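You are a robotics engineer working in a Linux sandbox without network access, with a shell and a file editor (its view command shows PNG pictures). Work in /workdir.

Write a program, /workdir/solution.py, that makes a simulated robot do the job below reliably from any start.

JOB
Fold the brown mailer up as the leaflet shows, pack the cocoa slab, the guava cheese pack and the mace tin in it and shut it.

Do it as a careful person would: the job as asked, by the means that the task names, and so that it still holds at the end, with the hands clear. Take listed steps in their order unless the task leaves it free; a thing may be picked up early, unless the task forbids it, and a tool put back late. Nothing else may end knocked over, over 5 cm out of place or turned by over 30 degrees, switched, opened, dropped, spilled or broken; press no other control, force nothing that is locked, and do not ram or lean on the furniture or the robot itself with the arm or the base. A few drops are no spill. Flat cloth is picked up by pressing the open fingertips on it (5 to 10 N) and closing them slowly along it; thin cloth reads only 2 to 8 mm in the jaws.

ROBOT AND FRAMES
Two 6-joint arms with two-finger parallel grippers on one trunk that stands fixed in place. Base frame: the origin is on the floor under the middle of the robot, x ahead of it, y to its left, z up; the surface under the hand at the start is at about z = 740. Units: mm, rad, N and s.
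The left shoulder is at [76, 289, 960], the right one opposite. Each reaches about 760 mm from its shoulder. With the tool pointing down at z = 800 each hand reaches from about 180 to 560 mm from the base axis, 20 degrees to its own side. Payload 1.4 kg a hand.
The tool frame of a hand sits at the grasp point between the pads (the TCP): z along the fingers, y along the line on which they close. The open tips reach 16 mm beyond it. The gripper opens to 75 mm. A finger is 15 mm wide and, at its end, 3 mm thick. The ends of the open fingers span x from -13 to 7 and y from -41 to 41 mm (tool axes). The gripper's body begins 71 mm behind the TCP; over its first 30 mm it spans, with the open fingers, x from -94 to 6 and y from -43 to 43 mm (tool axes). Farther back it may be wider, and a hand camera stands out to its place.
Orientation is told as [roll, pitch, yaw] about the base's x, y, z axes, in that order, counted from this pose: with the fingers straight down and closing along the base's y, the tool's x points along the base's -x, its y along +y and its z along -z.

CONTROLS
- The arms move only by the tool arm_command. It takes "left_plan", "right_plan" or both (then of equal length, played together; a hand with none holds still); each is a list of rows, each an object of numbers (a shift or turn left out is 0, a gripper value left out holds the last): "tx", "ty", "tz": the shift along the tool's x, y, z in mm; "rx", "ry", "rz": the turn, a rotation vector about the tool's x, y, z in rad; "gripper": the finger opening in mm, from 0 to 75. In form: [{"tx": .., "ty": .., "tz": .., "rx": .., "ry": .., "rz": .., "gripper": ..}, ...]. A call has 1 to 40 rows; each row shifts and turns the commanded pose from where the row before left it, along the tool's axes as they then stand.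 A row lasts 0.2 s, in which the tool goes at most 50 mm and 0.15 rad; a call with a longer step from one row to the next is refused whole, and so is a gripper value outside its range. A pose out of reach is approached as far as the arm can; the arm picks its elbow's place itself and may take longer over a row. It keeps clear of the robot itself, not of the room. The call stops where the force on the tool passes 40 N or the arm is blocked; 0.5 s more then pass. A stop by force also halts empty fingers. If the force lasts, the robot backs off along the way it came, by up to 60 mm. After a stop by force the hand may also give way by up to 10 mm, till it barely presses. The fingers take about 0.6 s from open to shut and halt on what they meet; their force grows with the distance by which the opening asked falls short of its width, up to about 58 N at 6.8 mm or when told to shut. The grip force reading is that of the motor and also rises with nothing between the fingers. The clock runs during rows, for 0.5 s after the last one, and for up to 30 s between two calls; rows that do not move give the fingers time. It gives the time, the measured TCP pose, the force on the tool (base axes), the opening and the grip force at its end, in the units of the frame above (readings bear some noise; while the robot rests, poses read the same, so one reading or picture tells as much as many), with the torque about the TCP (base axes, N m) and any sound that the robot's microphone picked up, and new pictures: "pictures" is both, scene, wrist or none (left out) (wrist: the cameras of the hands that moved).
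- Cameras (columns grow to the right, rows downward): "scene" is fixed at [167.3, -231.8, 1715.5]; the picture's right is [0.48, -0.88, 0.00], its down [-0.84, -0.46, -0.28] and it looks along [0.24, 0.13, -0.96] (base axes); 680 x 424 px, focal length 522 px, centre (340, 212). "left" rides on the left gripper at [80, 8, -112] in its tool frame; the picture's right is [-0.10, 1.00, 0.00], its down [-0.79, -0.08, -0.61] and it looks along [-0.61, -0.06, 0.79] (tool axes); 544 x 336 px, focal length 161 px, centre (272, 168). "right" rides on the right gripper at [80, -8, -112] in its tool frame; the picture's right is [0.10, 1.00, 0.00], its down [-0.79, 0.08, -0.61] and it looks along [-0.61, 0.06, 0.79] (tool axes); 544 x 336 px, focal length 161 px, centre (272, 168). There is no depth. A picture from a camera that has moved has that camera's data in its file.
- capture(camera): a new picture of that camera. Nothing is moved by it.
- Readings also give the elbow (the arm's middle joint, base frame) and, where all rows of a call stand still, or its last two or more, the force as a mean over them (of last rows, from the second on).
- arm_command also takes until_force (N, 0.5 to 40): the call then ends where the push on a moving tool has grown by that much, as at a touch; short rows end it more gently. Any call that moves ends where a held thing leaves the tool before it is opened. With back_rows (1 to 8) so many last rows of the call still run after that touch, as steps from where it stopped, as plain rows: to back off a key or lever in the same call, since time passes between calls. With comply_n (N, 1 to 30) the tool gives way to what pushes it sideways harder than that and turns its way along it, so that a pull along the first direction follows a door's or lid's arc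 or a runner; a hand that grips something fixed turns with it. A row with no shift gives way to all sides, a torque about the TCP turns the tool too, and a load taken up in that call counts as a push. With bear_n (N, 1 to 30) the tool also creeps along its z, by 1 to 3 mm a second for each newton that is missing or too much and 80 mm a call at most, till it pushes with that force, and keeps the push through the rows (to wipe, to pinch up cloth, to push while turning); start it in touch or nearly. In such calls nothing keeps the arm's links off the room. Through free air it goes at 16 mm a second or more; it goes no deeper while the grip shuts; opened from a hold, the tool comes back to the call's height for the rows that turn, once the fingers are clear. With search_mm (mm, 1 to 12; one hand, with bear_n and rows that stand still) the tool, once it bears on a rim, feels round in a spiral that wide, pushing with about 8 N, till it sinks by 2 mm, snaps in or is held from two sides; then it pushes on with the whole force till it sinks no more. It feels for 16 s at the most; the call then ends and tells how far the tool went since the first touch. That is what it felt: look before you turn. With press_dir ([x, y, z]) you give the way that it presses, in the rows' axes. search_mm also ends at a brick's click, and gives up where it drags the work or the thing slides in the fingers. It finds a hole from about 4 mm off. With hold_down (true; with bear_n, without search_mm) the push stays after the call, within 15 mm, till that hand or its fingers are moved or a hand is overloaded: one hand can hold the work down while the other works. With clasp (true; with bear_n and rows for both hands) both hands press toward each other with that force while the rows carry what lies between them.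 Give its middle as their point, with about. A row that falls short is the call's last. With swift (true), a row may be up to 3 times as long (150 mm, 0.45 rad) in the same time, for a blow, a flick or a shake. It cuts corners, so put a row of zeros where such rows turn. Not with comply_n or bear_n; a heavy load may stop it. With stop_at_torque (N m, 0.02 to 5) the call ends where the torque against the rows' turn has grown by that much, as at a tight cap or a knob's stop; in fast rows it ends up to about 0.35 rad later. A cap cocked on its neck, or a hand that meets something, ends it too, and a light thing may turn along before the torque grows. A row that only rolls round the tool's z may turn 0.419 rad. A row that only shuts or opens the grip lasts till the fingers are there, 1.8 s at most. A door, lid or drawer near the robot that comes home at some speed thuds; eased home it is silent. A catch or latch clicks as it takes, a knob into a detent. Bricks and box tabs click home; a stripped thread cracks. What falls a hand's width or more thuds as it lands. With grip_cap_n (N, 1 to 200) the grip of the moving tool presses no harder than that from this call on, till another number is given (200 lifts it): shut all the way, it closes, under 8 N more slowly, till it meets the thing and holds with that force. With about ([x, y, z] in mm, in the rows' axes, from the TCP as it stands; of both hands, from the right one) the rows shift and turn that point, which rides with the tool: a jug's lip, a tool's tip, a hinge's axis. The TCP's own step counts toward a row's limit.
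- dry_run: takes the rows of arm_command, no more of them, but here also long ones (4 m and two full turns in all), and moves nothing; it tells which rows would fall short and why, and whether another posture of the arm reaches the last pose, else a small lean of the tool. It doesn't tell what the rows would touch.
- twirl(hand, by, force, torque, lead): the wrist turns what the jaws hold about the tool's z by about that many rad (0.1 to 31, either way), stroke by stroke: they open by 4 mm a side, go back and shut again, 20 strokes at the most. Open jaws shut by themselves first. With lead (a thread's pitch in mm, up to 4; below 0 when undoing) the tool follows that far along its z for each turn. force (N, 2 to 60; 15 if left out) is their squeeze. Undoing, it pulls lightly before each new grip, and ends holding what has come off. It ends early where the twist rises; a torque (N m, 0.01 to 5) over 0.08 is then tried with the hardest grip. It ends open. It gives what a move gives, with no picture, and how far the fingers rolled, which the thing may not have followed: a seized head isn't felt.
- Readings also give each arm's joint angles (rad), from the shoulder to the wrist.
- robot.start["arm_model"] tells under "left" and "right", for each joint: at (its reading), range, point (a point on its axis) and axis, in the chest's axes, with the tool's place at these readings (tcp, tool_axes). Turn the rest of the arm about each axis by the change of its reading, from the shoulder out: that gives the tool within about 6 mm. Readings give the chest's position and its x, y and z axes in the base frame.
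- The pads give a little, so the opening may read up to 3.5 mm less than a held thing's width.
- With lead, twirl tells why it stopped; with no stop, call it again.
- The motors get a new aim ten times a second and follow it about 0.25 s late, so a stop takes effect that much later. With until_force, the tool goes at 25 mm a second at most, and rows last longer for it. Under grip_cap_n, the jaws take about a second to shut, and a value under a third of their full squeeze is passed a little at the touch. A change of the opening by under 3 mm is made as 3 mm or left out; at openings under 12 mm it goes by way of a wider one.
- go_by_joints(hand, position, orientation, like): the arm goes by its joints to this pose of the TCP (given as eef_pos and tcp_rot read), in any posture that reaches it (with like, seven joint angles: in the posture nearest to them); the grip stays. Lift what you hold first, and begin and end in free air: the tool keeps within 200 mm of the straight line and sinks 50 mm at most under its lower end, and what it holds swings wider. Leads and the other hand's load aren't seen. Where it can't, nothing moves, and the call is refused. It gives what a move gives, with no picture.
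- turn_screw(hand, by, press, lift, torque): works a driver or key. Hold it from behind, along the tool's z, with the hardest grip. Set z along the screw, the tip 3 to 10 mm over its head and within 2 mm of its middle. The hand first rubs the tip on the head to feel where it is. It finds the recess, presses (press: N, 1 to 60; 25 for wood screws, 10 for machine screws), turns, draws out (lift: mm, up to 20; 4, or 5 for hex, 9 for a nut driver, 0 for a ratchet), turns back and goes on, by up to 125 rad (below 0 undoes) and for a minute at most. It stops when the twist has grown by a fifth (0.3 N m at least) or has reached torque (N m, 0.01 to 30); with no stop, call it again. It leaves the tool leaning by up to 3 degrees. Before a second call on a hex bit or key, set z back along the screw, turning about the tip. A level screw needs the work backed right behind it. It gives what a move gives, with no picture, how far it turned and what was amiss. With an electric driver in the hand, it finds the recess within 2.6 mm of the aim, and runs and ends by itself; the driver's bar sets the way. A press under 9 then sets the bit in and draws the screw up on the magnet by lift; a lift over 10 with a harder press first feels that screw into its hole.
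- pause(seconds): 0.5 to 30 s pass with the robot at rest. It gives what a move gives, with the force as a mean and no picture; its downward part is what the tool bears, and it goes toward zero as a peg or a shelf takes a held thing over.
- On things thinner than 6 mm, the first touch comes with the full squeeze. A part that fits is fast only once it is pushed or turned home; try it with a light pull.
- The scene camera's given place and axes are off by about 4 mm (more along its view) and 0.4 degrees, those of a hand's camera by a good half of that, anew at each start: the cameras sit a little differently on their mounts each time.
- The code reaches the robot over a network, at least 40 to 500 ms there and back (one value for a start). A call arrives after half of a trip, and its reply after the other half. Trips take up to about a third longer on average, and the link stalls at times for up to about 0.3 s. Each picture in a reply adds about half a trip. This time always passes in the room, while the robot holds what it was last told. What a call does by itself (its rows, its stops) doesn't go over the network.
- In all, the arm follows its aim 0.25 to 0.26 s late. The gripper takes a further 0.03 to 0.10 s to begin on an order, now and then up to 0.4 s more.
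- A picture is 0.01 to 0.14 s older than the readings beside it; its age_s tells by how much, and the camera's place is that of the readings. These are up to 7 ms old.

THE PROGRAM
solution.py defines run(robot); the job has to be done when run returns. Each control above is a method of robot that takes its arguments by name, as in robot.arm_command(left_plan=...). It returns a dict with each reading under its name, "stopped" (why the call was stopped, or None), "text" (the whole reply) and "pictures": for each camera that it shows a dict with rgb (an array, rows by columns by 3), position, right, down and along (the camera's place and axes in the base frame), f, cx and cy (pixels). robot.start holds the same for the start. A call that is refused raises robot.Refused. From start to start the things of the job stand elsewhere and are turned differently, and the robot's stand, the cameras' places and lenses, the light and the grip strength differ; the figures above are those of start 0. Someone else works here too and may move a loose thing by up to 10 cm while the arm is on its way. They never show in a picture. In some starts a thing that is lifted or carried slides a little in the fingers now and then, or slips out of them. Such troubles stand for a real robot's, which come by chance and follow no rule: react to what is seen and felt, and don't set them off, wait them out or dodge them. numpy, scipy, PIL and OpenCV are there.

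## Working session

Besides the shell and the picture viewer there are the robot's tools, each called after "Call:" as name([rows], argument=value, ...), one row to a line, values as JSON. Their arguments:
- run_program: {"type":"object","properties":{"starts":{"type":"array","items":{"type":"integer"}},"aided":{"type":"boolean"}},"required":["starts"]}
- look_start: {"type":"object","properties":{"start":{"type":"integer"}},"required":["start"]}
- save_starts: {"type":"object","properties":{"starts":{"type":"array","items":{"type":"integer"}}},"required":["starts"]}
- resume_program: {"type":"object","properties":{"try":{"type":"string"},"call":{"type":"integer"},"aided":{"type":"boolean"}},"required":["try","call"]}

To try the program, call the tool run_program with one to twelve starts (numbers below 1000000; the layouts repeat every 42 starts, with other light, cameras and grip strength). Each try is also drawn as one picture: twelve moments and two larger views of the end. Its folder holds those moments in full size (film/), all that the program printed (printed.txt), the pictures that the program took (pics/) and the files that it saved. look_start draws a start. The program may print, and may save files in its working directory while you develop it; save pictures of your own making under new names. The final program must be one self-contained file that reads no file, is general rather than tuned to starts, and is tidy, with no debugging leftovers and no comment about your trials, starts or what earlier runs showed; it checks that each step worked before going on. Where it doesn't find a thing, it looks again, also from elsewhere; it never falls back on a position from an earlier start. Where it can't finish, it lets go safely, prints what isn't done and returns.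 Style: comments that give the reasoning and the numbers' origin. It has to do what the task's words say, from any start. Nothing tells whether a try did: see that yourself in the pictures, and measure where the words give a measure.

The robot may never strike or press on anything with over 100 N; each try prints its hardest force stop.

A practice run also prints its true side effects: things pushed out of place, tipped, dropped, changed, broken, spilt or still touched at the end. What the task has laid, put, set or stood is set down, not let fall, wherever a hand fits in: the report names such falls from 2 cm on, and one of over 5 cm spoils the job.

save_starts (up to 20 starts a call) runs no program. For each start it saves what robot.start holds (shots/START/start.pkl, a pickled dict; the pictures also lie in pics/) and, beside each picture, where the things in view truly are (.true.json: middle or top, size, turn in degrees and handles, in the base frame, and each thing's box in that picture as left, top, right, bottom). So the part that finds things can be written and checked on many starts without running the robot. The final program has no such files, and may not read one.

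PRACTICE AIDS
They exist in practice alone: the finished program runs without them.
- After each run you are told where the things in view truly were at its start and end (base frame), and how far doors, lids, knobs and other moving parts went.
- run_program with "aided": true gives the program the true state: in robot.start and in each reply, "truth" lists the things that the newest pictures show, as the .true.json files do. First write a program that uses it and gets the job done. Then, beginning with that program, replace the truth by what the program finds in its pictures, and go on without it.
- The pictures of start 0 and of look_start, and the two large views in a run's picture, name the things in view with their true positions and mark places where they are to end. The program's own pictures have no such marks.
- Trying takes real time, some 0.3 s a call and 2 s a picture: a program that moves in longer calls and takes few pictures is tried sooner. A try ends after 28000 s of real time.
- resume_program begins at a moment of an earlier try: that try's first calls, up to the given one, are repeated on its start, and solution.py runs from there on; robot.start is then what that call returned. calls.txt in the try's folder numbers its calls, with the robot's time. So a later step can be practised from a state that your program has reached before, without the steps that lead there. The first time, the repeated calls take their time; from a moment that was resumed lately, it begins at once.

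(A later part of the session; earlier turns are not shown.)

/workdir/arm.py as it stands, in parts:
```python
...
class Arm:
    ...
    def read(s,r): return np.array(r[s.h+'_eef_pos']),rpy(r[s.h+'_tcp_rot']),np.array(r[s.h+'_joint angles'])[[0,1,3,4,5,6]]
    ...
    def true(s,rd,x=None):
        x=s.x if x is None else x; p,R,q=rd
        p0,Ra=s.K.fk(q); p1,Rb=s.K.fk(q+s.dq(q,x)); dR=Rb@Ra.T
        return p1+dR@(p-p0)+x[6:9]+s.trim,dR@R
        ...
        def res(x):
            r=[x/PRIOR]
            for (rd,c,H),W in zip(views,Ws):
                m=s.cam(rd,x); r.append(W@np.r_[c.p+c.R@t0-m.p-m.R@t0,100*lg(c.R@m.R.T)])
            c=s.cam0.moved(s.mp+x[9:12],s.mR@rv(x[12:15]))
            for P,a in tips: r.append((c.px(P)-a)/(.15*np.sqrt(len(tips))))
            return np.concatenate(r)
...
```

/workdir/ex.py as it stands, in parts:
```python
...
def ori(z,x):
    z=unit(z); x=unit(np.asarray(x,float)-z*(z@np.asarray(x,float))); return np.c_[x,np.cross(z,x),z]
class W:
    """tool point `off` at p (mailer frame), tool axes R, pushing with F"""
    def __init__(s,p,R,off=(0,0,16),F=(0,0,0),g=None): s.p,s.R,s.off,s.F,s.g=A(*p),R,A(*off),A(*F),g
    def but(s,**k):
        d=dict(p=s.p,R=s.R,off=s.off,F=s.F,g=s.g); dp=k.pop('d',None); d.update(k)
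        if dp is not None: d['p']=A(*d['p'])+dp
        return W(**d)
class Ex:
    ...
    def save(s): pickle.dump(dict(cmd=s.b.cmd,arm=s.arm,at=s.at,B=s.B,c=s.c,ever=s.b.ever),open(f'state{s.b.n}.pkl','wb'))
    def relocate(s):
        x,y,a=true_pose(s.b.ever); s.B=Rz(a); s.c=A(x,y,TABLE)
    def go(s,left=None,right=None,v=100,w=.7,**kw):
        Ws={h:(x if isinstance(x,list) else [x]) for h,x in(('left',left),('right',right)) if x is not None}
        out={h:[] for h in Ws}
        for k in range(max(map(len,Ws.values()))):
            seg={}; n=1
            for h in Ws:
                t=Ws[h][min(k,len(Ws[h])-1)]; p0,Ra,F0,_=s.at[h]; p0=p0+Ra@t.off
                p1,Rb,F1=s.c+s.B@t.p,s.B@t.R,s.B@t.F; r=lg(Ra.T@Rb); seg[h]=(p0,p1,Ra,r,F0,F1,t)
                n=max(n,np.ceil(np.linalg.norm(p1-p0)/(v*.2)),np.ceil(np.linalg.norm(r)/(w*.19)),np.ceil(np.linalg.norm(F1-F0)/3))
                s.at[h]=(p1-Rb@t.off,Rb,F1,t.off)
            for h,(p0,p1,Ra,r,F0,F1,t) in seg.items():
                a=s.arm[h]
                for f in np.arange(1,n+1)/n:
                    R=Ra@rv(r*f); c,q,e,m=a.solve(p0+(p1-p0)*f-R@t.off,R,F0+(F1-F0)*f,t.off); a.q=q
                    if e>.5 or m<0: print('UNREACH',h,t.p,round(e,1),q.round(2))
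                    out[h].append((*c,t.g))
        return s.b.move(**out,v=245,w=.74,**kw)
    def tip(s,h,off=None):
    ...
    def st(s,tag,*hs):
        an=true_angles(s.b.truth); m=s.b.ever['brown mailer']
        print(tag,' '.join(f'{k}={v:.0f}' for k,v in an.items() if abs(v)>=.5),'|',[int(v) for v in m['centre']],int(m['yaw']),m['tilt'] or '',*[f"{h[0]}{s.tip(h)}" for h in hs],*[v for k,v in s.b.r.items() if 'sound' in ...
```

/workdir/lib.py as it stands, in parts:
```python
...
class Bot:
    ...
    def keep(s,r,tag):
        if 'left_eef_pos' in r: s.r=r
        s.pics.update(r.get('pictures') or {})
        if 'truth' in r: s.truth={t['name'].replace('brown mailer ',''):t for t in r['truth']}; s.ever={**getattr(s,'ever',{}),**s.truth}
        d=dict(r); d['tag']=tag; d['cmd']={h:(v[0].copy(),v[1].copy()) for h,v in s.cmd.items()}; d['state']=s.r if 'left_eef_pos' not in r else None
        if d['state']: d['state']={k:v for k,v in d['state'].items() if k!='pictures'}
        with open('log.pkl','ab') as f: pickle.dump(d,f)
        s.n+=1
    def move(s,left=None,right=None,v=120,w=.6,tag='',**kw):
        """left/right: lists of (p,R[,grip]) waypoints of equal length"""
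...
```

View /workdir/tmp/a.png

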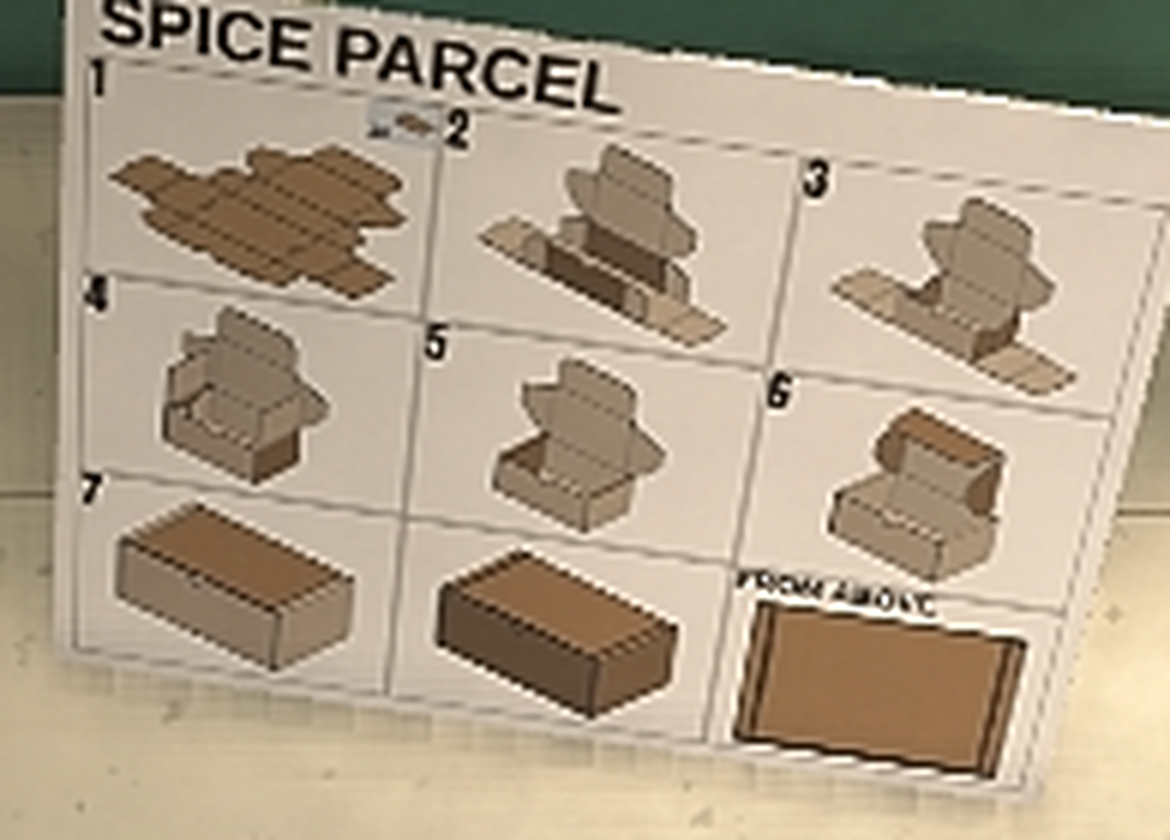

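```bash
cd /workdir && python3 - <<'E'
import re
s=open('ex.py').read()
s=s.replace("        return s.b.move(**out,v=245,w=.74,**kw)","""        r=s.b.move(**out,v=245,w=.74,**kw)
        for h in Ws:
            if r['stopped'] or any(k.startswith(h+' hand') for k in r): a=s.arm[h]; rd=a.read(r); a.q=rd[2]; s.at[h]=(*a.true(rd),np.zeros(3),s.at[h][3])
        return r""")
s+='''
UP=A(0,0,1)
def pad(out,t,cam,g):
    """tool axes and pad point of the outer finger; the tip points inward by t degrees"""
    R=ori(-A(*out)*np.sin(t*D)-UP*np.cos(t*D),cam); return R,(0,g/2*np.sign(R[:,1]@A(*out)),16)
def arc(out,a): return A(*out)*np.cos(a*D)+UP*np.sin(a*D), -A(*out)*np.sin(a*D)+UP*np.cos(a*D)
'''
open('ex.py','w').write(s)
E
cat > solution.py <<'E'
import sys; sys.path.insert(0,'/workdir')
from ex import *
def run(robot):
    e=Ex(robot,34); b=e.b
    L=W((5,25,3),ori((.6,0,-1),(-1,-.3,0)),g=0)
    out=(0,-1,0); g=50; H=A(35,-51.5,0)
    R=W(H+A(*out)*78,*pad(out,12,(1,0,0),g),g=g)
    e.go(L.but(d=(0,0,80)),R.but(d=(0,0,60)),v=150)
    e.go([L.but(d=(0,0,10)),L.but(F=(0,0,-16))],[R.but(d=(0,0,10)),R.but(F=(0,0,-2))],v=60,pictures='both'); e.st('down','left','right')
    p=H+A(*out)*66
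    e.go(right=[R.but(p=p,F=(0,1,-2)),R.but(p=p,F=(0,8,-1))],v=60); e.st('push','right')
    for a in (10,20,30,40,50):
        d,t=arc(out,a)
        e.go(right=R.but(p=H+d*66,F=-7*d+3*t),v=60); e.st(a,'right'); print(b.r['right_force'])
    b.cap('right')
    R=W(H+A(*out)*90+UP*60,*pad(out,30,(1,0,0),g),g=g)
    e.go(right=R); e.st('off')
    e.go(right=R.but(p=H+A(*out)*80+UP*8)); e.st('off')
    e.go(right=R.but(p=H+A(*out)*52+UP*8),pictures='wrist'); e.st('under','right')
    for top in (60,80,95,110,125):
        way=[]
        for a in range(top-40,top+1,10):
            d,t=arc(out,a); way.append(W(H+d*48,*pad(out,np.clip(a-60,30,50),(1,0,0),g),g=75,F=5*t*(a>top-15)))
        for w in way: w.off=w.off*A(1,1.5,1)
        e.go(right=way,v=80); e.st(top,'right'); print(b.r['right_force'])
        d,t=arc(out,top-45)
        e.go(right=way[::-1][1:],v=80); e.st(' back')
    b.cap('right')
    for k in range(2): b.keep(robot.pause(seconds=8),''); e.st('wait')
    b.cap('scene')
E
```

```text
(no output)
```

Call:
run_program(starts=[34], aided=true)

```text
start 34: the program ran to its end; ended at 49 s after 26 calls; force stops 0; side effects: none; picture: runs/014_start34/film.png
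truly, at the start (base frame, mm): brown mailer middle [341.0, 49.0, 741.0], turned -81.0 degrees; cocoa slab middle [543.0, 255.0, 748.0], turned -61.0 degrees; brown mailer inside top [345.0, 50.0, 743.0], turned -81.0 degrees; guava cheese pack middle [552.0, 411.0, 748.0], turned -31.0 degrees; mace tin middle [595.0, -233.0, 748.0], turned -163.0 degrees; brown mailer right wall top middle [365.0, -101.0, 741.0], turned to -0.0 degrees (shut 90.0, open 0.0); brown mailer right outer wall middle [359.0, -65.0, 741.0], turned to -0.0 degrees (shut 90.0, open 0.0); brown mailer right front ear middle [276.0, -65.0, 741.0], turned to -0.0 degrees (shut 90.0, open 0.0); brown mailer right inner wall middle [370.0, -135.0, 741.0], turned to -0.0 degrees (shut 90.0, open 0.0); brown mailer right back ear middle [439.0, -39.0, 741.0], turned to 0.0 degrees (shut 90.0, open 0.0); brown mailer front wall middle [259.0, 36.0, 741.0], turned to 0.0 degrees (shut 90.0, open 0.0); brown mailer left inner wall middle [313.0, 234.0, 741.0], turned to -0.0 degrees (shut 90.0, open 0.0); brown mailer left wall top middle [318.0, 199.0, 741.0], turned to -0.0 degrees (shut 90.0, open 0.0); brown mailer left outer wall middle [324.0, 164.0, 741.0], turned to -0.0 degrees (shut 90.0, open 0.0); brown mailer back wall middle [425.0, 62.0, 741.0], turned to -0.0 degrees (shut 90.0, open 0.0); brown mailer left front ear middle [244.0, 138.0, 741.0], turned to -0.0 degrees (shut 90.0, open 0.0)
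truly, at the end (base frame, mm): brown mailer middle [341.0, 49.0, 741.0], turned -81.0 degrees; cocoa slab middle [543.0, 255.0, 748.0], turned -61.0 degrees; brown mailer inside top [345.0, 50.0, 743.0], turned -81.0 degrees; guava cheese pack middle [552.0, 411.0, 748.0], turned -31.0 degrees; mace tin middle [595.0, -233.0, 748.0], turned -163.0 degrees; brown mailer back wall middle [425.0, 62.0, 741.0], turned to -0.0 degrees (shut 90.0, open 0.0); brown mailer front wall middle [259.0, 36.0, 741.0], turned to 0.0 degrees (shut 90.0, open 0.0); brown mailer right front ear middle [276.0, -65.0, 741.0], turned to -0.0 degrees (shut 90.0, open 0.0); brown mailer right outer wall middle [359.0, -65.0, 741.0], turned to -0.0 degrees (shut 90.0, open 0.0); brown mailer left back ear middle [407.0, 164.0, 741.0], turned to 0.0 degrees (shut 90.0, open 0.0); brown mailer left outer wall middle [324.0, 164.0, 741.0], turned to -0.0 degrees (shut 90.0, open 0.0); brown mailer right back ear middle [439.0, -39.0, 741.0], turned to 0.0 degrees (shut 90.0, open 0.0); brown mailer right wall top middle [365.0, -101.0, 741.0], turned to -0.0 degrees (shut 90.0, open 0.0); brown mailer lid middle [506.0, 75.0, 741.0], turned to -0.0 degrees (shut 90.0, open 0.0); brown mailer left front ear middle [244.0, 138.0, 741.0], turned to -0.0 degrees (shut 90.0, open 0.0); brown mailer left wall top middle [318.0, 199.0, 741.0], turned to -0.0 degrees (shut 90.0, open 0.0)
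truly, parts that move: brown mailer right wall top turns from 90 (shut) to 0 (open) degrees: -0 at the start, -0 to -0 on the way, -0 at the end; brown mailer right outer wall turns from 90 (shut) to 0 (open) degrees: -0 at the start, -0 to -0 on the way, -0 at the end; brown mailer right front ear turns from 90 (shut) to 0 (open) degrees: -0 at the start, -0 to -0 on the way, -0 at the end; brown mailer right inner wall turns from 90 (shut) to 0 (open) degrees: -0 at the start, -0 to -0 on the way, -0 at the end; brown mailer right back ear turns from 90 (shut) to 0 (open) degrees: 0 at the start, 0 to 0 on the way, 0 at the end; brown mailer front wall turns from 90 (shut) to 0 (open) degrees: 0 at the start, 0 to 0 on the way, 0 at the end; brown mailer left inner wall turns from 90 (shut) to 0 (open) degrees: -0 at the start, -0 to -0 on the way, -0 at the end; brown mailer left wall top turns from 90 (shut) to 0 (open) degrees: -0 at the start, -0 to -0 on the way, -0 at the end
RESYNC  right None [('right hand out of reach, approached as far as the arm can', "row 14 (row 14: the arm would meet the robot's body; short by 9.0 mm and 0.07 rad)")]
RESYNC  right None [('right hand out of reach, approached as far as the arm can', "row 2 (row 2: the arm would meet the robot's body; short by 6.0 mm and 0.0 rad)")]
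down  | [341, 49, 741] -81  l[ 5.1 26.6 63.1] r[  37.  -126.5   54.3]
RESYNC  right None [('right hand out of reach, approached as far as the arm can', "row 1 (row 1: the arm would meet the robot's body; short by 10.0 mm and 0.017 rad)")]
push  | [341, 49, 741] -81  r[  37.2 -126.5   52.8]
10  | [341, 49, 741] -81  r[ 23.2 -80.1  24. ]
[2.4, 1.2, -0.2]
20  | [341, 49, 741] -81  r[ 26.2 -77.3  27.9]
[-0.2, 0.2, 0.0]
30  | [341, 49, 741] -81  r[ 27.5 -73.   37.6]
[-1.9, -3.5, 0.2]
40  | [341, 49, 741] -81  r[ 28.9 -68.4  43.1]
[-0.1, 0.6, -1.4]
50  | [341, 49, 741] -81  r[ 29.8 -63.6  48.8]
[-2.3, -3.6, -0.6]
RESYNC  right None [('right hand out of reach, approached as far as the arm can', "row 2 (row 2: the arm would meet the robot's body; short by 14.0 mm and 0.035 rad)")]
off  | [341, 49, 741] -81 
RESYNC  right None [('right hand out of reach, approached as far as the arm can', "row 1 (row 1: the arm would meet the robot's body; short by 18.0 mm and 0.035 rad)")]
off  | [341, 49, 741] -81 
RESYNC  right None [('right hand out of reach, approached as far as the arm can', "row 1 (row 1: the arm would meet the robot's body; short by 14.0 mm and 0.035 rad)")]
under  | [341, 49, 741] -81  r[  33.5 -106.4   52.2]
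60  | [341, 49, 741] -81  r[ 29.5 -54.3  56.6]
[2.0, 4.2, -1.6]
 back  | [341, 49, 741] -81 
80  | [341, 49, 741] -81  r[ 34.8 -47.2  58.7]
[-2.7, -2.1, -1.4]
 back  | [341, 49, 741] -81 
95  | [341, 49, 741] -81  r[ 38.5 -40.7  53.9]
[-2.8, -0.3, -0.5]
 back  | [341, 49, 741] -81 
110  | [341, 49, 741] -81  r[ 34.6 -24.2  54.9]
[1.1, 0.7, -0.8]
 back  | [341, 49, 741] -81 
125  | [341, 49, 741] -81  r[ 36.2 -18.   43.6]
[0.1, -1.6, 1.1]
 back  | [341, 49, 741] -81 
wait  | [341, 49, 741] -81 
wait  | [341, 49, 741] -81
```

```bash
cd /workdir && cat > solution.py <<'E'
import sys; sys.path.insert(0,'/workdir')
from ex import *
import re
def run(robot):
    b=Bot(robot); K=Kin(robot.start['arm_model']['right']); res=[]
    p0,Ra=b.cmd['right']; first=True
    for cam in ((0,-1,0),(-1,0,0),(.7,-.7,0)):
      for tx,ty in ((0,0),(15,0),(35,0),(0,35),(20,35)):
        line=[]
        for y in (-120,-60,0,50):
          for z in (756,830):
            R=ori((np.tan(tx*D),np.tan(ty*D),-1),cam); rows=[]; c=(p0,Ra)
            P=[A(380,y,z)]+[A(x,y,z) for x in range(340,100,-8)]
            for p in P:
                rows.append(dict(zip(('tx','ty','tz','rx','ry','rz'),map(float,np.r_[c[1].T@(p-c[0]),lg(c[1].T@R)])))); c=(p,R)
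            r=robot.dry_run(right_plan=rows); t=r['text']
            if first: print(t[:1500]); first=False
            m=re.search(r'row (\d+): ([^;]*);',t)
            k=int(m.group(1))-1 if m else -1
            res.append((P[k],R,m.group(2) if m else None,t))
            line.append(f"{int(P[k][0])}{'b' if m and 'body' in m.group(2) else '?'}")
        print(cam,tx,ty,*line)
    pickle.dump(res,open('/workdir/tmp/body.pkl','wb'))
E
```

```text
(no output)
```

Call:
run_program(starts=[34])

```text
start 34: the program ran to its end; ended at 12 s after 120 calls; force stops 0; side effects: none; picture: runs/015_start34/film.png
truly, at the start (base frame, mm): brown mailer middle [341.0, 49.0, 741.0], turned -81.0 degrees; cocoa slab middle [543.0, 255.0, 748.0], turned -61.0 degrees; brown mailer inside top [345.0, 50.0, 743.0], turned -81.0 degrees; guava cheese pack middle [552.0, 411.0, 748.0], turned -31.0 degrees; mace tin middle [595.0, -233.0, 748.0], turned -163.0 degrees; brown mailer right wall top middle [365.0, -101.0, 741.0], turned to -0.0 degrees (shut 90.0, open 0.0); brown mailer right outer wall middle [359.0, -65.0, 741.0], turned to -0.0 degrees (shut 90.0, open 0.0); brown mailer right front ear middle [276.0, -65.0, 741.0], turned to -0.0 degrees (shut 90.0, open 0.0); brown mailer right inner wall middle [370.0, -135.0, 741.0], turned to -0.0 degrees (shut 90.0, open 0.0); brown mailer right back ear middle [439.0, -39.0, 741.0], turned to 0.0 degrees (shut 90.0, open 0.0); brown mailer front wall middle [259.0, 36.0, 741.0], turned to 0.0 degrees (shut 90.0, open 0.0); brown mailer left inner wall middle [313.0, 234.0, 741.0], turned to -0.0 degrees (shut 90.0, open 0.0); brown mailer left wall top middle [318.0, 199.0, 741.0],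 turned to -0.0 degrees (shut 90.0, open 0.0); brown mailer left outer wall middle [324.0, 164.0, 741.0], turned to -0.0 degrees (shut 90.0, open 0.0); brown mailer back wall middle [425.0, 62.0, 741.0], turned to -0.0 degrees (shut 90.0, open 0.0); brown mailer left front ear middle [244.0, 138.0, 741.0], turned to -0.0 degrees (shut 90.0, open 0.0)
truly, at the end (base frame, mm): brown mailer middle [341.0, 49.0, 741.0], turned -81.0 degrees; cocoa slab middle [543.0, 255.0, 748.0], turned -61.0 degrees; brown mailer inside top [345.0, 50.0, 743.0], turned -81.0 degrees; guava cheese pack middle [552.0, 411.0, 748.0], turned -31.0 degrees; mace tin middle [595.0, -233.0, 748.0], turned -163.0 degrees; brown mailer right wall top middle [365.0, -101.0, 741.0], turned to -0.0 degrees (shut 90.0, open 0.0); brown mailer right outer wall middle [359.0, -65.0, 741.0], turned to -0.0 degrees (shut 90.0, open 0.0); brown mailer right front ear middle [276.0, -65.0, 741.0], turned to -0.0 degrees (shut 90.0, open 0.0); brown mailer right inner wall middle [370.0, -135.0, 741.0], turned to -0.0 degrees (shut 90.0, open 0.0); brown mailer right back ear middle [439.0, -39.0, 741.0], turned to 0.0 degrees (shut 90.0, open 0.0); brown mailer front wall middle [259.0, 36.0, 741.0], turned to 0.0 degrees (shut 90.0, open 0.0); brown mailer left inner wall middle [313.0, 234.0, 741.0], turned to -0.0 degrees (shut 90.0, open 0.0); brown mailer left wall top middle [318.0, 199.0, 741.0], turned to -0.0 degrees (shut 90.0, open 0.0); brown mailer left outer wall middle [324.0, 164.0, 741.0], turned to -0.0 degrees (shut 90.0, open 0.0); brown mailer back wall middle [425.0, 62.0, 741.0], turned to -0.0 degrees (shut 90.0, open 0.0); brown mailer left front ear middle [244.0, 138.0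, 741.0], turned to -0.0 degrees (shut 90.0, open 0.0)
truly, parts that move: brown mailer right wall top turns from 90 (shut) to 0 (open) degrees: -0 at the start, -0 to -0 on the way, -0 at the end; brown mailer right outer wall turns from 90 (shut) to 0 (open) degrees: -0 at the start, -0 to -0 on the way, -0 at the end; brown mailer right front ear turns from 90 (shut) to 0 (open) degrees: -0 at the start, -0 to -0 on the way, -0 at the end; brown mailer right inner wall turns from 90 (shut) to 0 (open) degrees: -0 at the start, -0 to -0 on the way, -0 at the end; brown mailer right back ear turns from 90 (shut) to 0 (open) degrees: 0 at the start, 0 to 0 on the way, 0 at the end; brown mailer front wall turns from 90 (shut) to 0 (open) degrees: 0 at the start, 0 to 0 on the way, 0 at the end; brown mailer left inner wall turns from 90 (shut) to 0 (open) degrees: -0 at the start, -0 to -0 on the way, -0 at the end; brown mailer left wall top turns from 90 (shut) to 0 (open) degrees: -0 at the start, -0 to -0 on the way, -0 at the end
right hand would fall short: row 17, 18, 19, 20, 21, 22, 23, 24, 25, 26, 27, 28, 29, 30, 31 (row 17: the arm would meet the robot's body; short by 8.0 mm and 0.0 rad; no clear posture reaches the last pose from here)
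(0, -1, 0) 0 0 220b 212b 220b 212b 220b 212b 220b 212b
(0, -1, 0) 15 0 236b 228b 236b 228b 236b 228b 236b 228b
(0, -1, 0) 35 0 260b 252b 260b 252b 260b 252b 260b 252b
(0, -1, 0) 0 35 220b 212b 220b 212b 220b 212b 220b 212b
(0, -1, 0) 20 35 252b 236b 252b 236b 252b 236b 252b 236b
(-1, 0, 0) 0 0 164b 164b 164b 164b 164b 164b 164b 164b
(-1, 0, 0) 15 0 292b 172b 292b 172b 292b 172b 292b 172b
(-1, 0, 0) 35 0 316b 188b 316b 188b 316b 188b 316b 188b
(-1, 0, 0) 0 35 260b 164b 260b 164b 260b 164b 260b 164b
(-1, 0, 0) 20 35 292b 188b 292b 188b 292b 188b 292b 188b
(0.7, -0.7, 0) 0 0 268b 228b 268b 228b 268b 228b 268b 228b
(0.7, -0.7, 0) 15 0 284b 276b 284b 276b 284b 276b 284b 276b
(0.7, -0.7, 0) 35 0 300b 284b 300b 284b 300b 284b 300b 284b
(0.7, -0.7, 0) 0 35 268b 236b 268b 236b 268b 236b 268b 236b
(0.7, -0.7, 0) 20 35 276b 284b 276b 284b 276b 284b 276b 284b
```

```bash
cd /workdir
cat > solution.py <<'E'
import sys; sys.path.insert(0,'/workdir')
from ex import *
import re
def run(robot):
    b=Bot(robot); p0,Ra=b.cmd['right']
    for cam,tx,ty in (((0,-1,0),0,0),((-1,0,0),15,0)):
        for z in (756,790,860,900):
          line=[]
          for y in (-420,-300,-220,-150,0):
            R=ori((np.tan(tx*D),np.tan(ty*D),-1),cam); rows=[]; c=(p0,Ra)
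            P=[A(380,y,z)]+[A(x,y,z) for x in range(340,100,-8)]
            for p in P:
                rows.append(dict(zip(('tx','ty','tz','rx','ry','rz'),map(float,np.r_[c[1].T@(p-c[0]),lg(c[1].T@R)])))); c=(p,R)
            r=robot.dry_run(right_plan=rows); t=r['text']
            m=re.search(r'row (\d+): ([^;]*);',t)
            k=int(m.group(1))-1 if m else -1
            line.append(f"{int(P[k][0])}{'b' if m and 'body' in m.group(2) else '?'}")
          print(cam,tx,ty,z,*line)
E
```

```text
(no output)
```

Call:
run_program(starts=[12,13], aided=true)

```text
start 12: the program ran to its end; ended at 16 s after 40 calls; force stops 0; side effects: none; picture: runs/016_start12/film.png
truly, at the start (base frame, mm): brown mailer middle [495.0, 35.0, 741.0], turned 74.0 degrees; cocoa slab middle [373.0, 252.0, 748.0], turned -39.0 degrees; brown mailer inside top [491.0, 37.0, 743.0], turned 74.0 degrees; guava cheese pack middle [574.0, 335.0, 748.0], turned -129.0 degrees; mace tin middle [329.0, -132.0, 748.0], turned 113.0 degrees; brown mailer right lid wing middle [363.0, 174.0, 741.0], turned to 0.0 degrees (shut 90.0, open 0.0); brown mailer left back ear middle [387.0, -40.0, 741.0], turned to 0.0 degrees (shut 90.0, open 0.0); brown mailer left lid wing middle [309.0, -10.0, 741.0], turned to 0.0 degrees (shut 90.0, open 0.0); brown mailer left wall top middle [452.0, -110.0, 741.0], turned to -0.0 degrees (shut 90.0, open 0.0); brown mailer left inner wall middle [442.0, -144.0, 741.0], turned to -0.0 degrees (shut 90.0, open 0.0); brown mailer left outer wall middle [462.0, -76.0, 741.0], turned to -0.0 degrees (shut 90.0, open 0.0); brown mailer right back ear middle [445.0, 157.0, 741.0], turned to 0.0 degrees (shut 90.0, open 0.0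); brown mailer tuck flap middle [260.0, 104.0, 741.0], turned to -0.0 degrees (shut 90.0, open 0.0); brown mailer lid middle [335.0, 82.0, 741.0], turned to -0.0 degrees (shut 90.0, open 0.0); brown mailer back wall middle [414.0, 59.0, 741.0], turned to -0.0 degrees (shut 90.0, open 0.0); brown mailer left front ear middle [545.0, -86.0, 741.0], turned to -0.0 degrees (shut 90.0, open 0.0)
truly, at the end (base frame, mm): brown mailer middle [495.0, 35.0, 741.0], turned 74.0 degrees; cocoa slab middle [373.0, 252.0, 748.0], turned -39.0 degrees; brown mailer inside top [491.0, 37.0, 743.0], turned 74.0 degrees; guava cheese pack middle [574.0, 335.0, 748.0], turned -129.0 degrees; mace tin middle [329.0, -132.0, 748.0], turned 113.0 degrees; brown mailer right lid wing middle [363.0, 174.0, 741.0], turned to 0.0 degrees (shut 90.0, open 0.0); brown mailer left back ear middle [387.0, -40.0, 741.0], turned to 0.0 degrees (shut 90.0, open 0.0); brown mailer left lid wing middle [309.0, -10.0, 741.0], turned to 0.0 degrees (shut 90.0, open 0.0); brown mailer left wall top middle [452.0, -110.0, 741.0], turned to -0.0 degrees (shut 90.0, open 0.0); brown mailer left inner wall middle [442.0, -144.0, 741.0], turned to -0.0 degrees (shut 90.0, open 0.0); brown mailer left outer wall middle [462.0, -76.0, 741.0], turned to -0.0 degrees (shut 90.0, open 0.0); brown mailer right back ear middle [445.0, 157.0, 741.0], turned to 0.0 degrees (shut 90.0, open 0.0); brown mailer tuck flap middle [260.0, 104.0, 741.0], turned to -0.0 degrees (shut 90.0, open 0.0); brown mailer lid middle [335.0, 82.0, 741.0], turned to -0.0 degrees (shut 90.0, open 0.0); brown mailer back wall middle [414.0, 59.0, 741.0], turned to -0.0 degrees (shut 90.0, open 0.0); brown mailer left front ear middle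 [545.0, -86.0, 741.0], turned to -0.0 degrees (shut 90.0, open 0.0)
truly, parts that move: brown mailer right lid wing turns from 90 (shut) to 0 (open) degrees: 0 at the start, 0 to 0 on the way, 0 at the end; brown mailer left back ear turns from 90 (shut) to 0 (open) degrees: 0 at the start, 0 to 0 on the way, 0 at the end; brown mailer left lid wing turns from 90 (shut) to 0 (open) degrees: 0 at the start, 0 to 0 on the way, 0 at the end; brown mailer left wall top turns from 90 (shut) to 0 (open) degrees: -0 at the start, -0 to -0 on the way, -0 at the end; brown mailer left inner wall turns from 90 (shut) to 0 (open) degrees: -0 at the start, -0 to -0 on the way, -0 at the end; brown mailer left outer wall turns from 90 (shut) to 0 (open) degrees: -0 at the start, -0 to -0 on the way, -0 at the end; brown mailer right back ear turns from 90 (shut) to 0 (open) degrees: 0 at the start, 0 to 0 on the way, 0 at the end; brown mailer tuck flap turns from 90 (shut) to 0 (open) degrees: -0 at the start, -0 to -0 on the way, -0 at the end
(0, -1, 0) 0 0 756 220b 220b 220b 220b 220b
(0, -1, 0) 0 0 790 220b 220b 220b 220b 220b
(0, -1, 0) 0 0 860 196? 196b 196b 196b 196b
(0, -1, 0) 0 0 900 196? 188b 132b 108? 108?
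(-1, 0, 0) 15 0 756 284b 292b 292b 292b 292b
(-1, 0, 0) 15 0 790 180b 228b 220b 180b 180b
(-1, 0, 0) 15 0 860 164b 252b 196b 164b 164b
(-1, 0, 0) 15 0 900 116b 244b 140b 108? 108b

start 13: the program ran to its end; ended at 4 s after 40 calls; force stops 0; side effects: none; picture: runs/016_start13/film.png
truly, at the start (base frame, mm): brown mailer middle [337.0, 82.0, 741.0], turned -71.0 degrees; cocoa slab middle [307.0, 332.0, 748.0], turned -24.0 degrees; brown mailer inside top [341.0, 83.0, 743.0], turned -71.0 degrees; guava cheese pack middle [550.0, 353.0, 748.0], turned -17.0 degrees; mace tin middle [541.0, -138.0, 748.0], turned 147.0 degrees; brown mailer right front ear middle [293.0, -42.0, 741.0], turned to -0.0 degrees (shut 90.0, open 0.0); brown mailer left wall top middle [288.0, 225.0, 741.0], turned to -0.0 degrees (shut 90.0, open 0.0); brown mailer left inner wall middle [276.0, 258.0, 741.0], turned to -0.0 degrees (shut 90.0, open 0.0); brown mailer left outer wall middle [300.0, 191.0, 741.0], turned to -0.0 degrees (shut 90.0, open 0.0); brown mailer left back ear middle [382.0, 206.0, 741.0], turned to 0.0 degrees (shut 90.0, open 0.0); brown mailer front wall middle [258.0, 55.0, 741.0], turned to 0.0 degrees (shut 90.0, open 0.0); brown mailer right outer wall middle [375.0, -28.0, 741.0], turned to -0.0 degrees (shut 90.0, open 0.0); brown mailer right wall top middle [387.0, -62.0, 741.0], turned to -0.0 degrees (shut 90.0, open 0.0); brown mailer left front ear middle [226.0, 152.0, 741.0], turned to -0.0 degrees (shut 90.0, open 0.0); brown mailer right inner wall middle [398.0, -95.0, 741.0], turned to -0.0 degrees (shut 90.0, open 0.0); brown mailer left lid wing middle [463.0, 227.0, 741.0], turned to 0.0 degrees (shut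 90.0, open 0.0)
truly, at the end (base frame, mm): brown mailer middle [337.0, 82.0, 741.0], turned -71.0 degrees; cocoa slab middle [307.0, 332.0, 748.0], turned -24.0 degrees; brown mailer inside top [341.0, 83.0, 743.0], turned -71.0 degrees; guava cheese pack middle [550.0, 353.0, 748.0], turned -17.0 degrees; mace tin middle [541.0, -138.0, 748.0], turned 147.0 degrees; brown mailer right front ear middle [293.0, -42.0, 741.0], turned to -0.0 degrees (shut 90.0, open 0.0); brown mailer left wall top middle [288.0, 225.0, 741.0], turned to -0.0 degrees (shut 90.0, open 0.0); brown mailer left inner wall middle [276.0, 258.0, 741.0], turned to -0.0 degrees (shut 90.0, open 0.0); brown mailer left outer wall middle [300.0, 191.0, 741.0], turned to -0.0 degrees (shut 90.0, open 0.0); brown mailer left back ear middle [382.0, 206.0, 741.0], turned to 0.0 degrees (shut 90.0, open 0.0); brown mailer front wall middle [258.0, 55.0, 741.0], turned to 0.0 degrees (shut 90.0, open 0.0); brown mailer right outer wall middle [375.0, -28.0, 741.0], turned to -0.0 degrees (shut 90.0, open 0.0); brown mailer right wall top middle [387.0, -62.0, 741.0], turned to -0.0 degrees (shut 90.0, open 0.0); brown mailer left front ear middle [226.0, 152.0, 741.0], turned to -0.0 degrees (shut 90.0, open 0.0); brown mailer right inner wall middle [398.0, -95.0, 741.0], turned to -0.0 degrees (shut 90.0, open 0.0); brown mailer left lid wing middle [463.0, 227.0, 741.0], turned to 0.0 degrees (shut 90.0, open 0.0)
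truly, parts that move: brown mailer right front ear turns from 90 (shut) to 0 (open) degrees: -0 at the start, -0 to -0 on the way, -0 at the end; brown mailer left wall top turns from 90 (shut) to 0 (open) degrees: -0 at the start, -0 to -0 on the way, -0 at the end; brown mailer left inner wall turns from 90 (shut) to 0 (open) degrees: -0 at the start, -0 to -0 on the way, -0 at the end; brown mailer left outer wall turns from 90 (shut) to 0 (open) degrees: -0 at the start, -0 to -0 on the way, -0 at the end; brown mailer left back ear turns from 90 (shut) to 0 (open) degrees: 0 at the start, 0 to 0 on the way, 0 at the end; brown mailer front wall turns from 90 (shut) to 0 (open) degrees: 0 at the start, 0 to 0 on the way, 0 at the end; brown mailer right outer wall turns from 90 (shut) to 0 (open) degrees: -0 at the start, -0 to -0 on the way, -0 at the end; brown mailer right wall top turns from 90 (shut) to 0 (open) degrees: -0 at the start, -0 to -0 on the way, -0 at the end
(0, -1, 0) 0 0 756 220b 220b 220b 220b 220b
(0, -1, 0) 0 0 790 220b 220b 220b 220b 220b
(0, -1, 0) 0 0 860 196b 196b 196b 196b 196b
(0, -1, 0) 0 0 900 188? 188b 132b 108? 108?
(-1, 0, 0) 15 0 756 284b 292b 284b 292b 292b
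(-1, 0, 0) 15 0 790 180b 228b 220b 180b 180b
(-1, 0, 0) 15 0 860 164b 252b 204b 164b 164b
(-1, 0, 0) 15 0 900 116b 236b 140b 108? 108b
```

```bash
cd /workdir && cat > solution.py <<'E'
import sys; sys.path.insert(0,'/workdir')
from ex import *
def run(robot):
    e=Ex(robot,34); b=e.b
    L=W((15,38,3),ori((.7,-.15,-1),(-1,0,0)),g=0)
    out=(0,-1,0); g=75; H=A(50,-51.5,0)
    R=W(H+A(*out)*76,*pad(out,10,(1,0,0),g),g=g)
    e.go(L.but(d=(0,0,80)),R.but(d=(0,0,60)),v=150)
    e.go([L.but(d=(0,0,10)),L.but(F=(0,0,-18))],[R.but(d=(0,0,10)),R.but(F=(0,0,-2))],v=60,pictures='both'); e.st('down','left','right')
    p=H+A(*out)*66
    e.go(right=[R.but(p=p,F=(0,1,-2)),R.but(p=p,F=(0,8,-1))],v=60); e.st('push','right')
    for a in (10,20,30,40,50):
        d,t=arc(out,a)
        e.go(right=R.but(p=H+d*66,F=-7*d+3*t),v=60); e.st(a,'right'); print(b.r['right_force'])
    b.cap('right')
    R=W(H+A(*out)*76+UP*55,*pad(out,12,(1,0,0),g),g=g)
    e.go(right=R); e.st('off')
    e.go(right=R.but(p=H+A(*out)*74+UP*8)); e.st('off')
    e.go(right=R.but(p=H+A(*out)*52+UP*8),pictures='wrist'); e.st('under','right')
    for top in (60,80,95,110,125):
        way=[]
        for a in range(top-40,top+1,10):
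            d,t=arc(out,a); way.append(W(H+d*48,*pad(out,np.clip(a-45,15,50),(1,0,0),g),g=75,F=5*t*(a>top-15)))
        e.go(right=way,v=80); e.st(top,'right'); print(b.r['right_force'])
        e.go(right=way[::-1][1:],v=80); e.st(' back')
    b.cap('right')
    for k in range(2): b.keep(robot.pause(seconds=8),''); e.st('wait')
    b.cap('scene')
E
```

```text
(no output)
```

Call:
run_program(starts=[34], aided=true)

```text
start 34: the program ran to its end; ended at 52 s after 26 calls; force stops 0; side effects: none; picture: runs/017_start34/film.png
truly, at the start (base frame, mm): brown mailer middle [341.0, 49.0, 741.0], turned -81.0 degrees; cocoa slab middle [543.0, 255.0, 748.0], turned -61.0 degrees; brown mailer inside top [345.0, 50.0, 743.0], turned -81.0 degrees; guava cheese pack middle [552.0, 411.0, 748.0], turned -31.0 degrees; mace tin middle [595.0, -233.0, 748.0], turned -163.0 degrees; brown mailer right wall top middle [365.0, -101.0, 741.0], turned to -0.0 degrees (shut 90.0, open 0.0); brown mailer right outer wall middle [359.0, -65.0, 741.0], turned to -0.0 degrees (shut 90.0, open 0.0); brown mailer right front ear middle [276.0, -65.0, 741.0], turned to -0.0 degrees (shut 90.0, open 0.0); brown mailer right inner wall middle [370.0, -135.0, 741.0], turned to -0.0 degrees (shut 90.0, open 0.0); brown mailer right back ear middle [439.0, -39.0, 741.0], turned to 0.0 degrees (shut 90.0, open 0.0); brown mailer front wall middle [259.0, 36.0, 741.0], turned to 0.0 degrees (shut 90.0, open 0.0); brown mailer left inner wall middle [313.0, 234.0, 741.0], turned to -0.0 degrees (shut 90.0, open 0.0); brown mailer left wall top middle [318.0, 199.0, 741.0], turned to -0.0 degrees (shut 90.0, open 0.0); brown mailer left outer wall middle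 [324.0, 164.0, 741.0], turned to -0.0 degrees (shut 90.0, open 0.0); brown mailer back wall middle [425.0, 62.0, 741.0], turned to -0.0 degrees (shut 90.0, open 0.0); brown mailer left front ear middle [244.0, 138.0, 741.0], turned to -0.0 degrees (shut 90.0, open 0.0)
truly, at the end (base frame, mm): brown mailer middle [371.0, 59.0, 742.0], turned -80.0 degrees; cocoa slab middle [543.0, 255.0, 748.0], turned -61.0 degrees; brown mailer inside top [375.0, 59.0, 743.0], turned -80.0 degrees; guava cheese pack middle [552.0, 411.0, 748.0], turned -31.0 degrees; mace tin middle [595.0, -233.0, 748.0], turned -163.0 degrees; brown mailer right front ear middle [308.0, -57.0, 742.0], turned to 0.0 degrees (shut 90.0, open 0.0); brown mailer front wall middle [289.0, 44.0, 742.0], turned to -0.1 degrees (shut 90.0, open 0.0); brown mailer back wall middle [454.0, 74.0, 742.0], turned to 0.0 degrees (shut 90.0, open 0.0); brown mailer right outer wall middle [392.0, -56.0, 742.0], turned to -0.0 degrees (shut 90.0, open 0.0); brown mailer right back ear middle [471.0, -28.0, 742.0], turned to 0.0 degrees (shut 90.0, open 0.0); brown mailer left outer wall middle [351.0, 173.0, 742.0], turned to -0.0 degrees (shut 90.0, open 0.0); brown mailer right wall top middle [398.0, -91.0, 742.0], turned to 0.0 degrees (shut 90.0, open 0.0); brown mailer left back ear middle [435.0, 174.0, 742.0], turned to 0.0 degrees (shut 90.0, open 0.0); brown mailer left front ear middle [272.0, 145.0, 742.0], turned to 0.0 degrees (shut 90.0, open 0.0); brown mailer lid middle [535.0, 88.0, 742.0], turned to 0.0 degrees (shut 90.0, open 0.0); brown mailer right inner wall middle [404.0, -125.0, 742.0], turned to 0.0 degrees (shut 90.0, open 0.0)
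truly, parts that move: brown mailer right wall top turns from 90 (shut) to 0 (open) degrees: -0 at the start, -0 to -0 on the way, 0 at the end; brown mailer right outer wall turns from 90 (shut) to 0 (open) degrees: -0 at the start, -0 to -0 on the way, -0 at the end; brown mailer right front ear turns from 90 (shut) to 0 (open) degrees: -0 at the start, -0 to -0 on the way, 0 at the end; brown mailer right inner wall turns from 90 (shut) to 0 (open) degrees: -0 at the start, -0 to -0 on the way, 0 at the end; brown mailer right back ear turns from 90 (shut) to 0 (open) degrees: 0 at the start, 0 to 0 on the way, 0 at the end; brown mailer front wall turns from 90 (shut) to 0 (open) degrees: 0 at the start, -0.1 to 0 on the way, -0.1 at the end; brown mailer left inner wall turns from 90 (shut) to 0 (open) degrees: -0 at the start, -0 to -0 on the way, -0 at the end; brown mailer left wall top turns from 90 (shut) to 0 (open) degrees: -0 at the start, -0 to -0 on the way, 0 at the end
RESYNC  right None [('right hand out of reach, approached as far as the arm can', "row 2 (row 2: the arm would meet the robot's body; short by 7.0 mm and 0.0 rad)")]
down  | [341, 49, 741] -81  l[14.7 39.9 63.5] r[  49.1 -127.9   53.1]
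push  | [371, 59, 742] -80  r[ 40.7 -79.4   8.6]
10  | [371, 59, 742] -80  r[ 38.5 -78.5  17.9]
[-0.1, -4.1, 0.6]
20  | [371, 59, 742] -80  r[ 38.6 -73.9  28. ]
[-0.4, 1.6, -1.7]
30  | [371, 59, 742] -80  r[ 40.7 -70.3  35.8]
[-0.5, 1.5, -2.0]
40  | [371, 59, 742] -80  r[ 41.8 -65.5  42.9]
[0.4, -0.2, -1.3]
50  | [371, 59, 742] -80  r[ 43.9 -59.7  47.9]
[-2.4, -3.4, 0.2]
off  | [371, 59, 742] -80 
RESYNC  right None [('right hand out of reach, approached as far as the arm can', "row 1 (row 1: the arm would meet the robot's body; short by 15.0 mm and 0.0 rad)")]
off  | [371, 59, 742] -80 
under  | [371, 59, 742] -80  r[  50.4 -106.5   10.1]
60  | [371, 59, 742] -80  r[ 43.1 -53.5  51.4]
[-0.9, -0.3, -1.0]
 back  | [371, 59, 742] -80 
80  | [371, 59, 742] -80  r[ 44.9 -39.6  60. ]
[1.3, 4.7, -0.6]
 back  | [371, 59, 742] -80 
95  | [371, 59, 742] -80  r[ 47.3 -34.7  60.4]
[0.2, 0.2, 1.4]
 back  | [371, 59, 742] -80 
110  | [371, 59, 742] -80  r[ 49.7 -27.9  51.6]
[-0.7, -1.0, 0.4]
 back  | [371, 59, 742] -80 
125  | [371, 59, 742] -80  r[ 51.2 -20.9  40.4]
[0.2, -0.7, -0.8]
 back  | [371, 59, 742] -80 
wait  | [371, 59, 742] -80 
wait  | [371, 59, 742] -80
```

```bash
cd /workdir
python3 - <<'E'
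s=open('/workdir/ex.py').read()
s=s.replace("                    out[h].append((*c,t.g))","""                    HP=HAND@c[1].T+c[0]
                    if ((HP[:,0]<178)&(HP[:,2]<880)).any(): print('BODY',h,t.p,HP[:,0].min().round())
                    out[h].append((*c,t.g))""")
s=s.replace("class W:","HAND=np.array([(x,y,z) for x in(-94,6) for y in(-43,43) for z in(-101,-71)]+[(0,-43,16),(0,43,16),(97,-15,-112),(97,15,-112)],float)\nclass W:")
s+='''
def drag(e,x,y,yaw,F=5):
    L=W((-110,0,3),ori((.3,0,-1),(-1,-.5,0)),g=0); R=W((110,0,3),ori((-.3,0,-1),(1,-.5,0)),g=0)
    e.go(L.but(d=(0,0,50)),R.but(d=(0,0,50)),v=200)
    e.go([L.but(d=(0,0,6)),L.but(F=(0,0,-F))],[R.but(d=(0,0,6)),R.but(F=(0,0,-F))],v=60)
    e.B=Rz(yaw*D); e.c=A(x,y,TABLE)
    e.go(L.but(F=(0,0,-F)),R.but(F=(0,0,-F)),v=50,w=.3)
    e.go([L,L.but(d=(0,0,70))],[R,R.but(d=(0,0,70))],pictures='both'); e.st('dragged'); e.relocate()
'''
open('/workdir/ex.py','w').write(s)
s=open('/workdir/solution.py').read()
s=s.replace("    L=W((15,38,3)","    drag(e,370,0,-90); e.save()\n    L=W((15,38,3)")
open('/workdir/solution.py','w').write(s)
E
```

```text
(no output)
```

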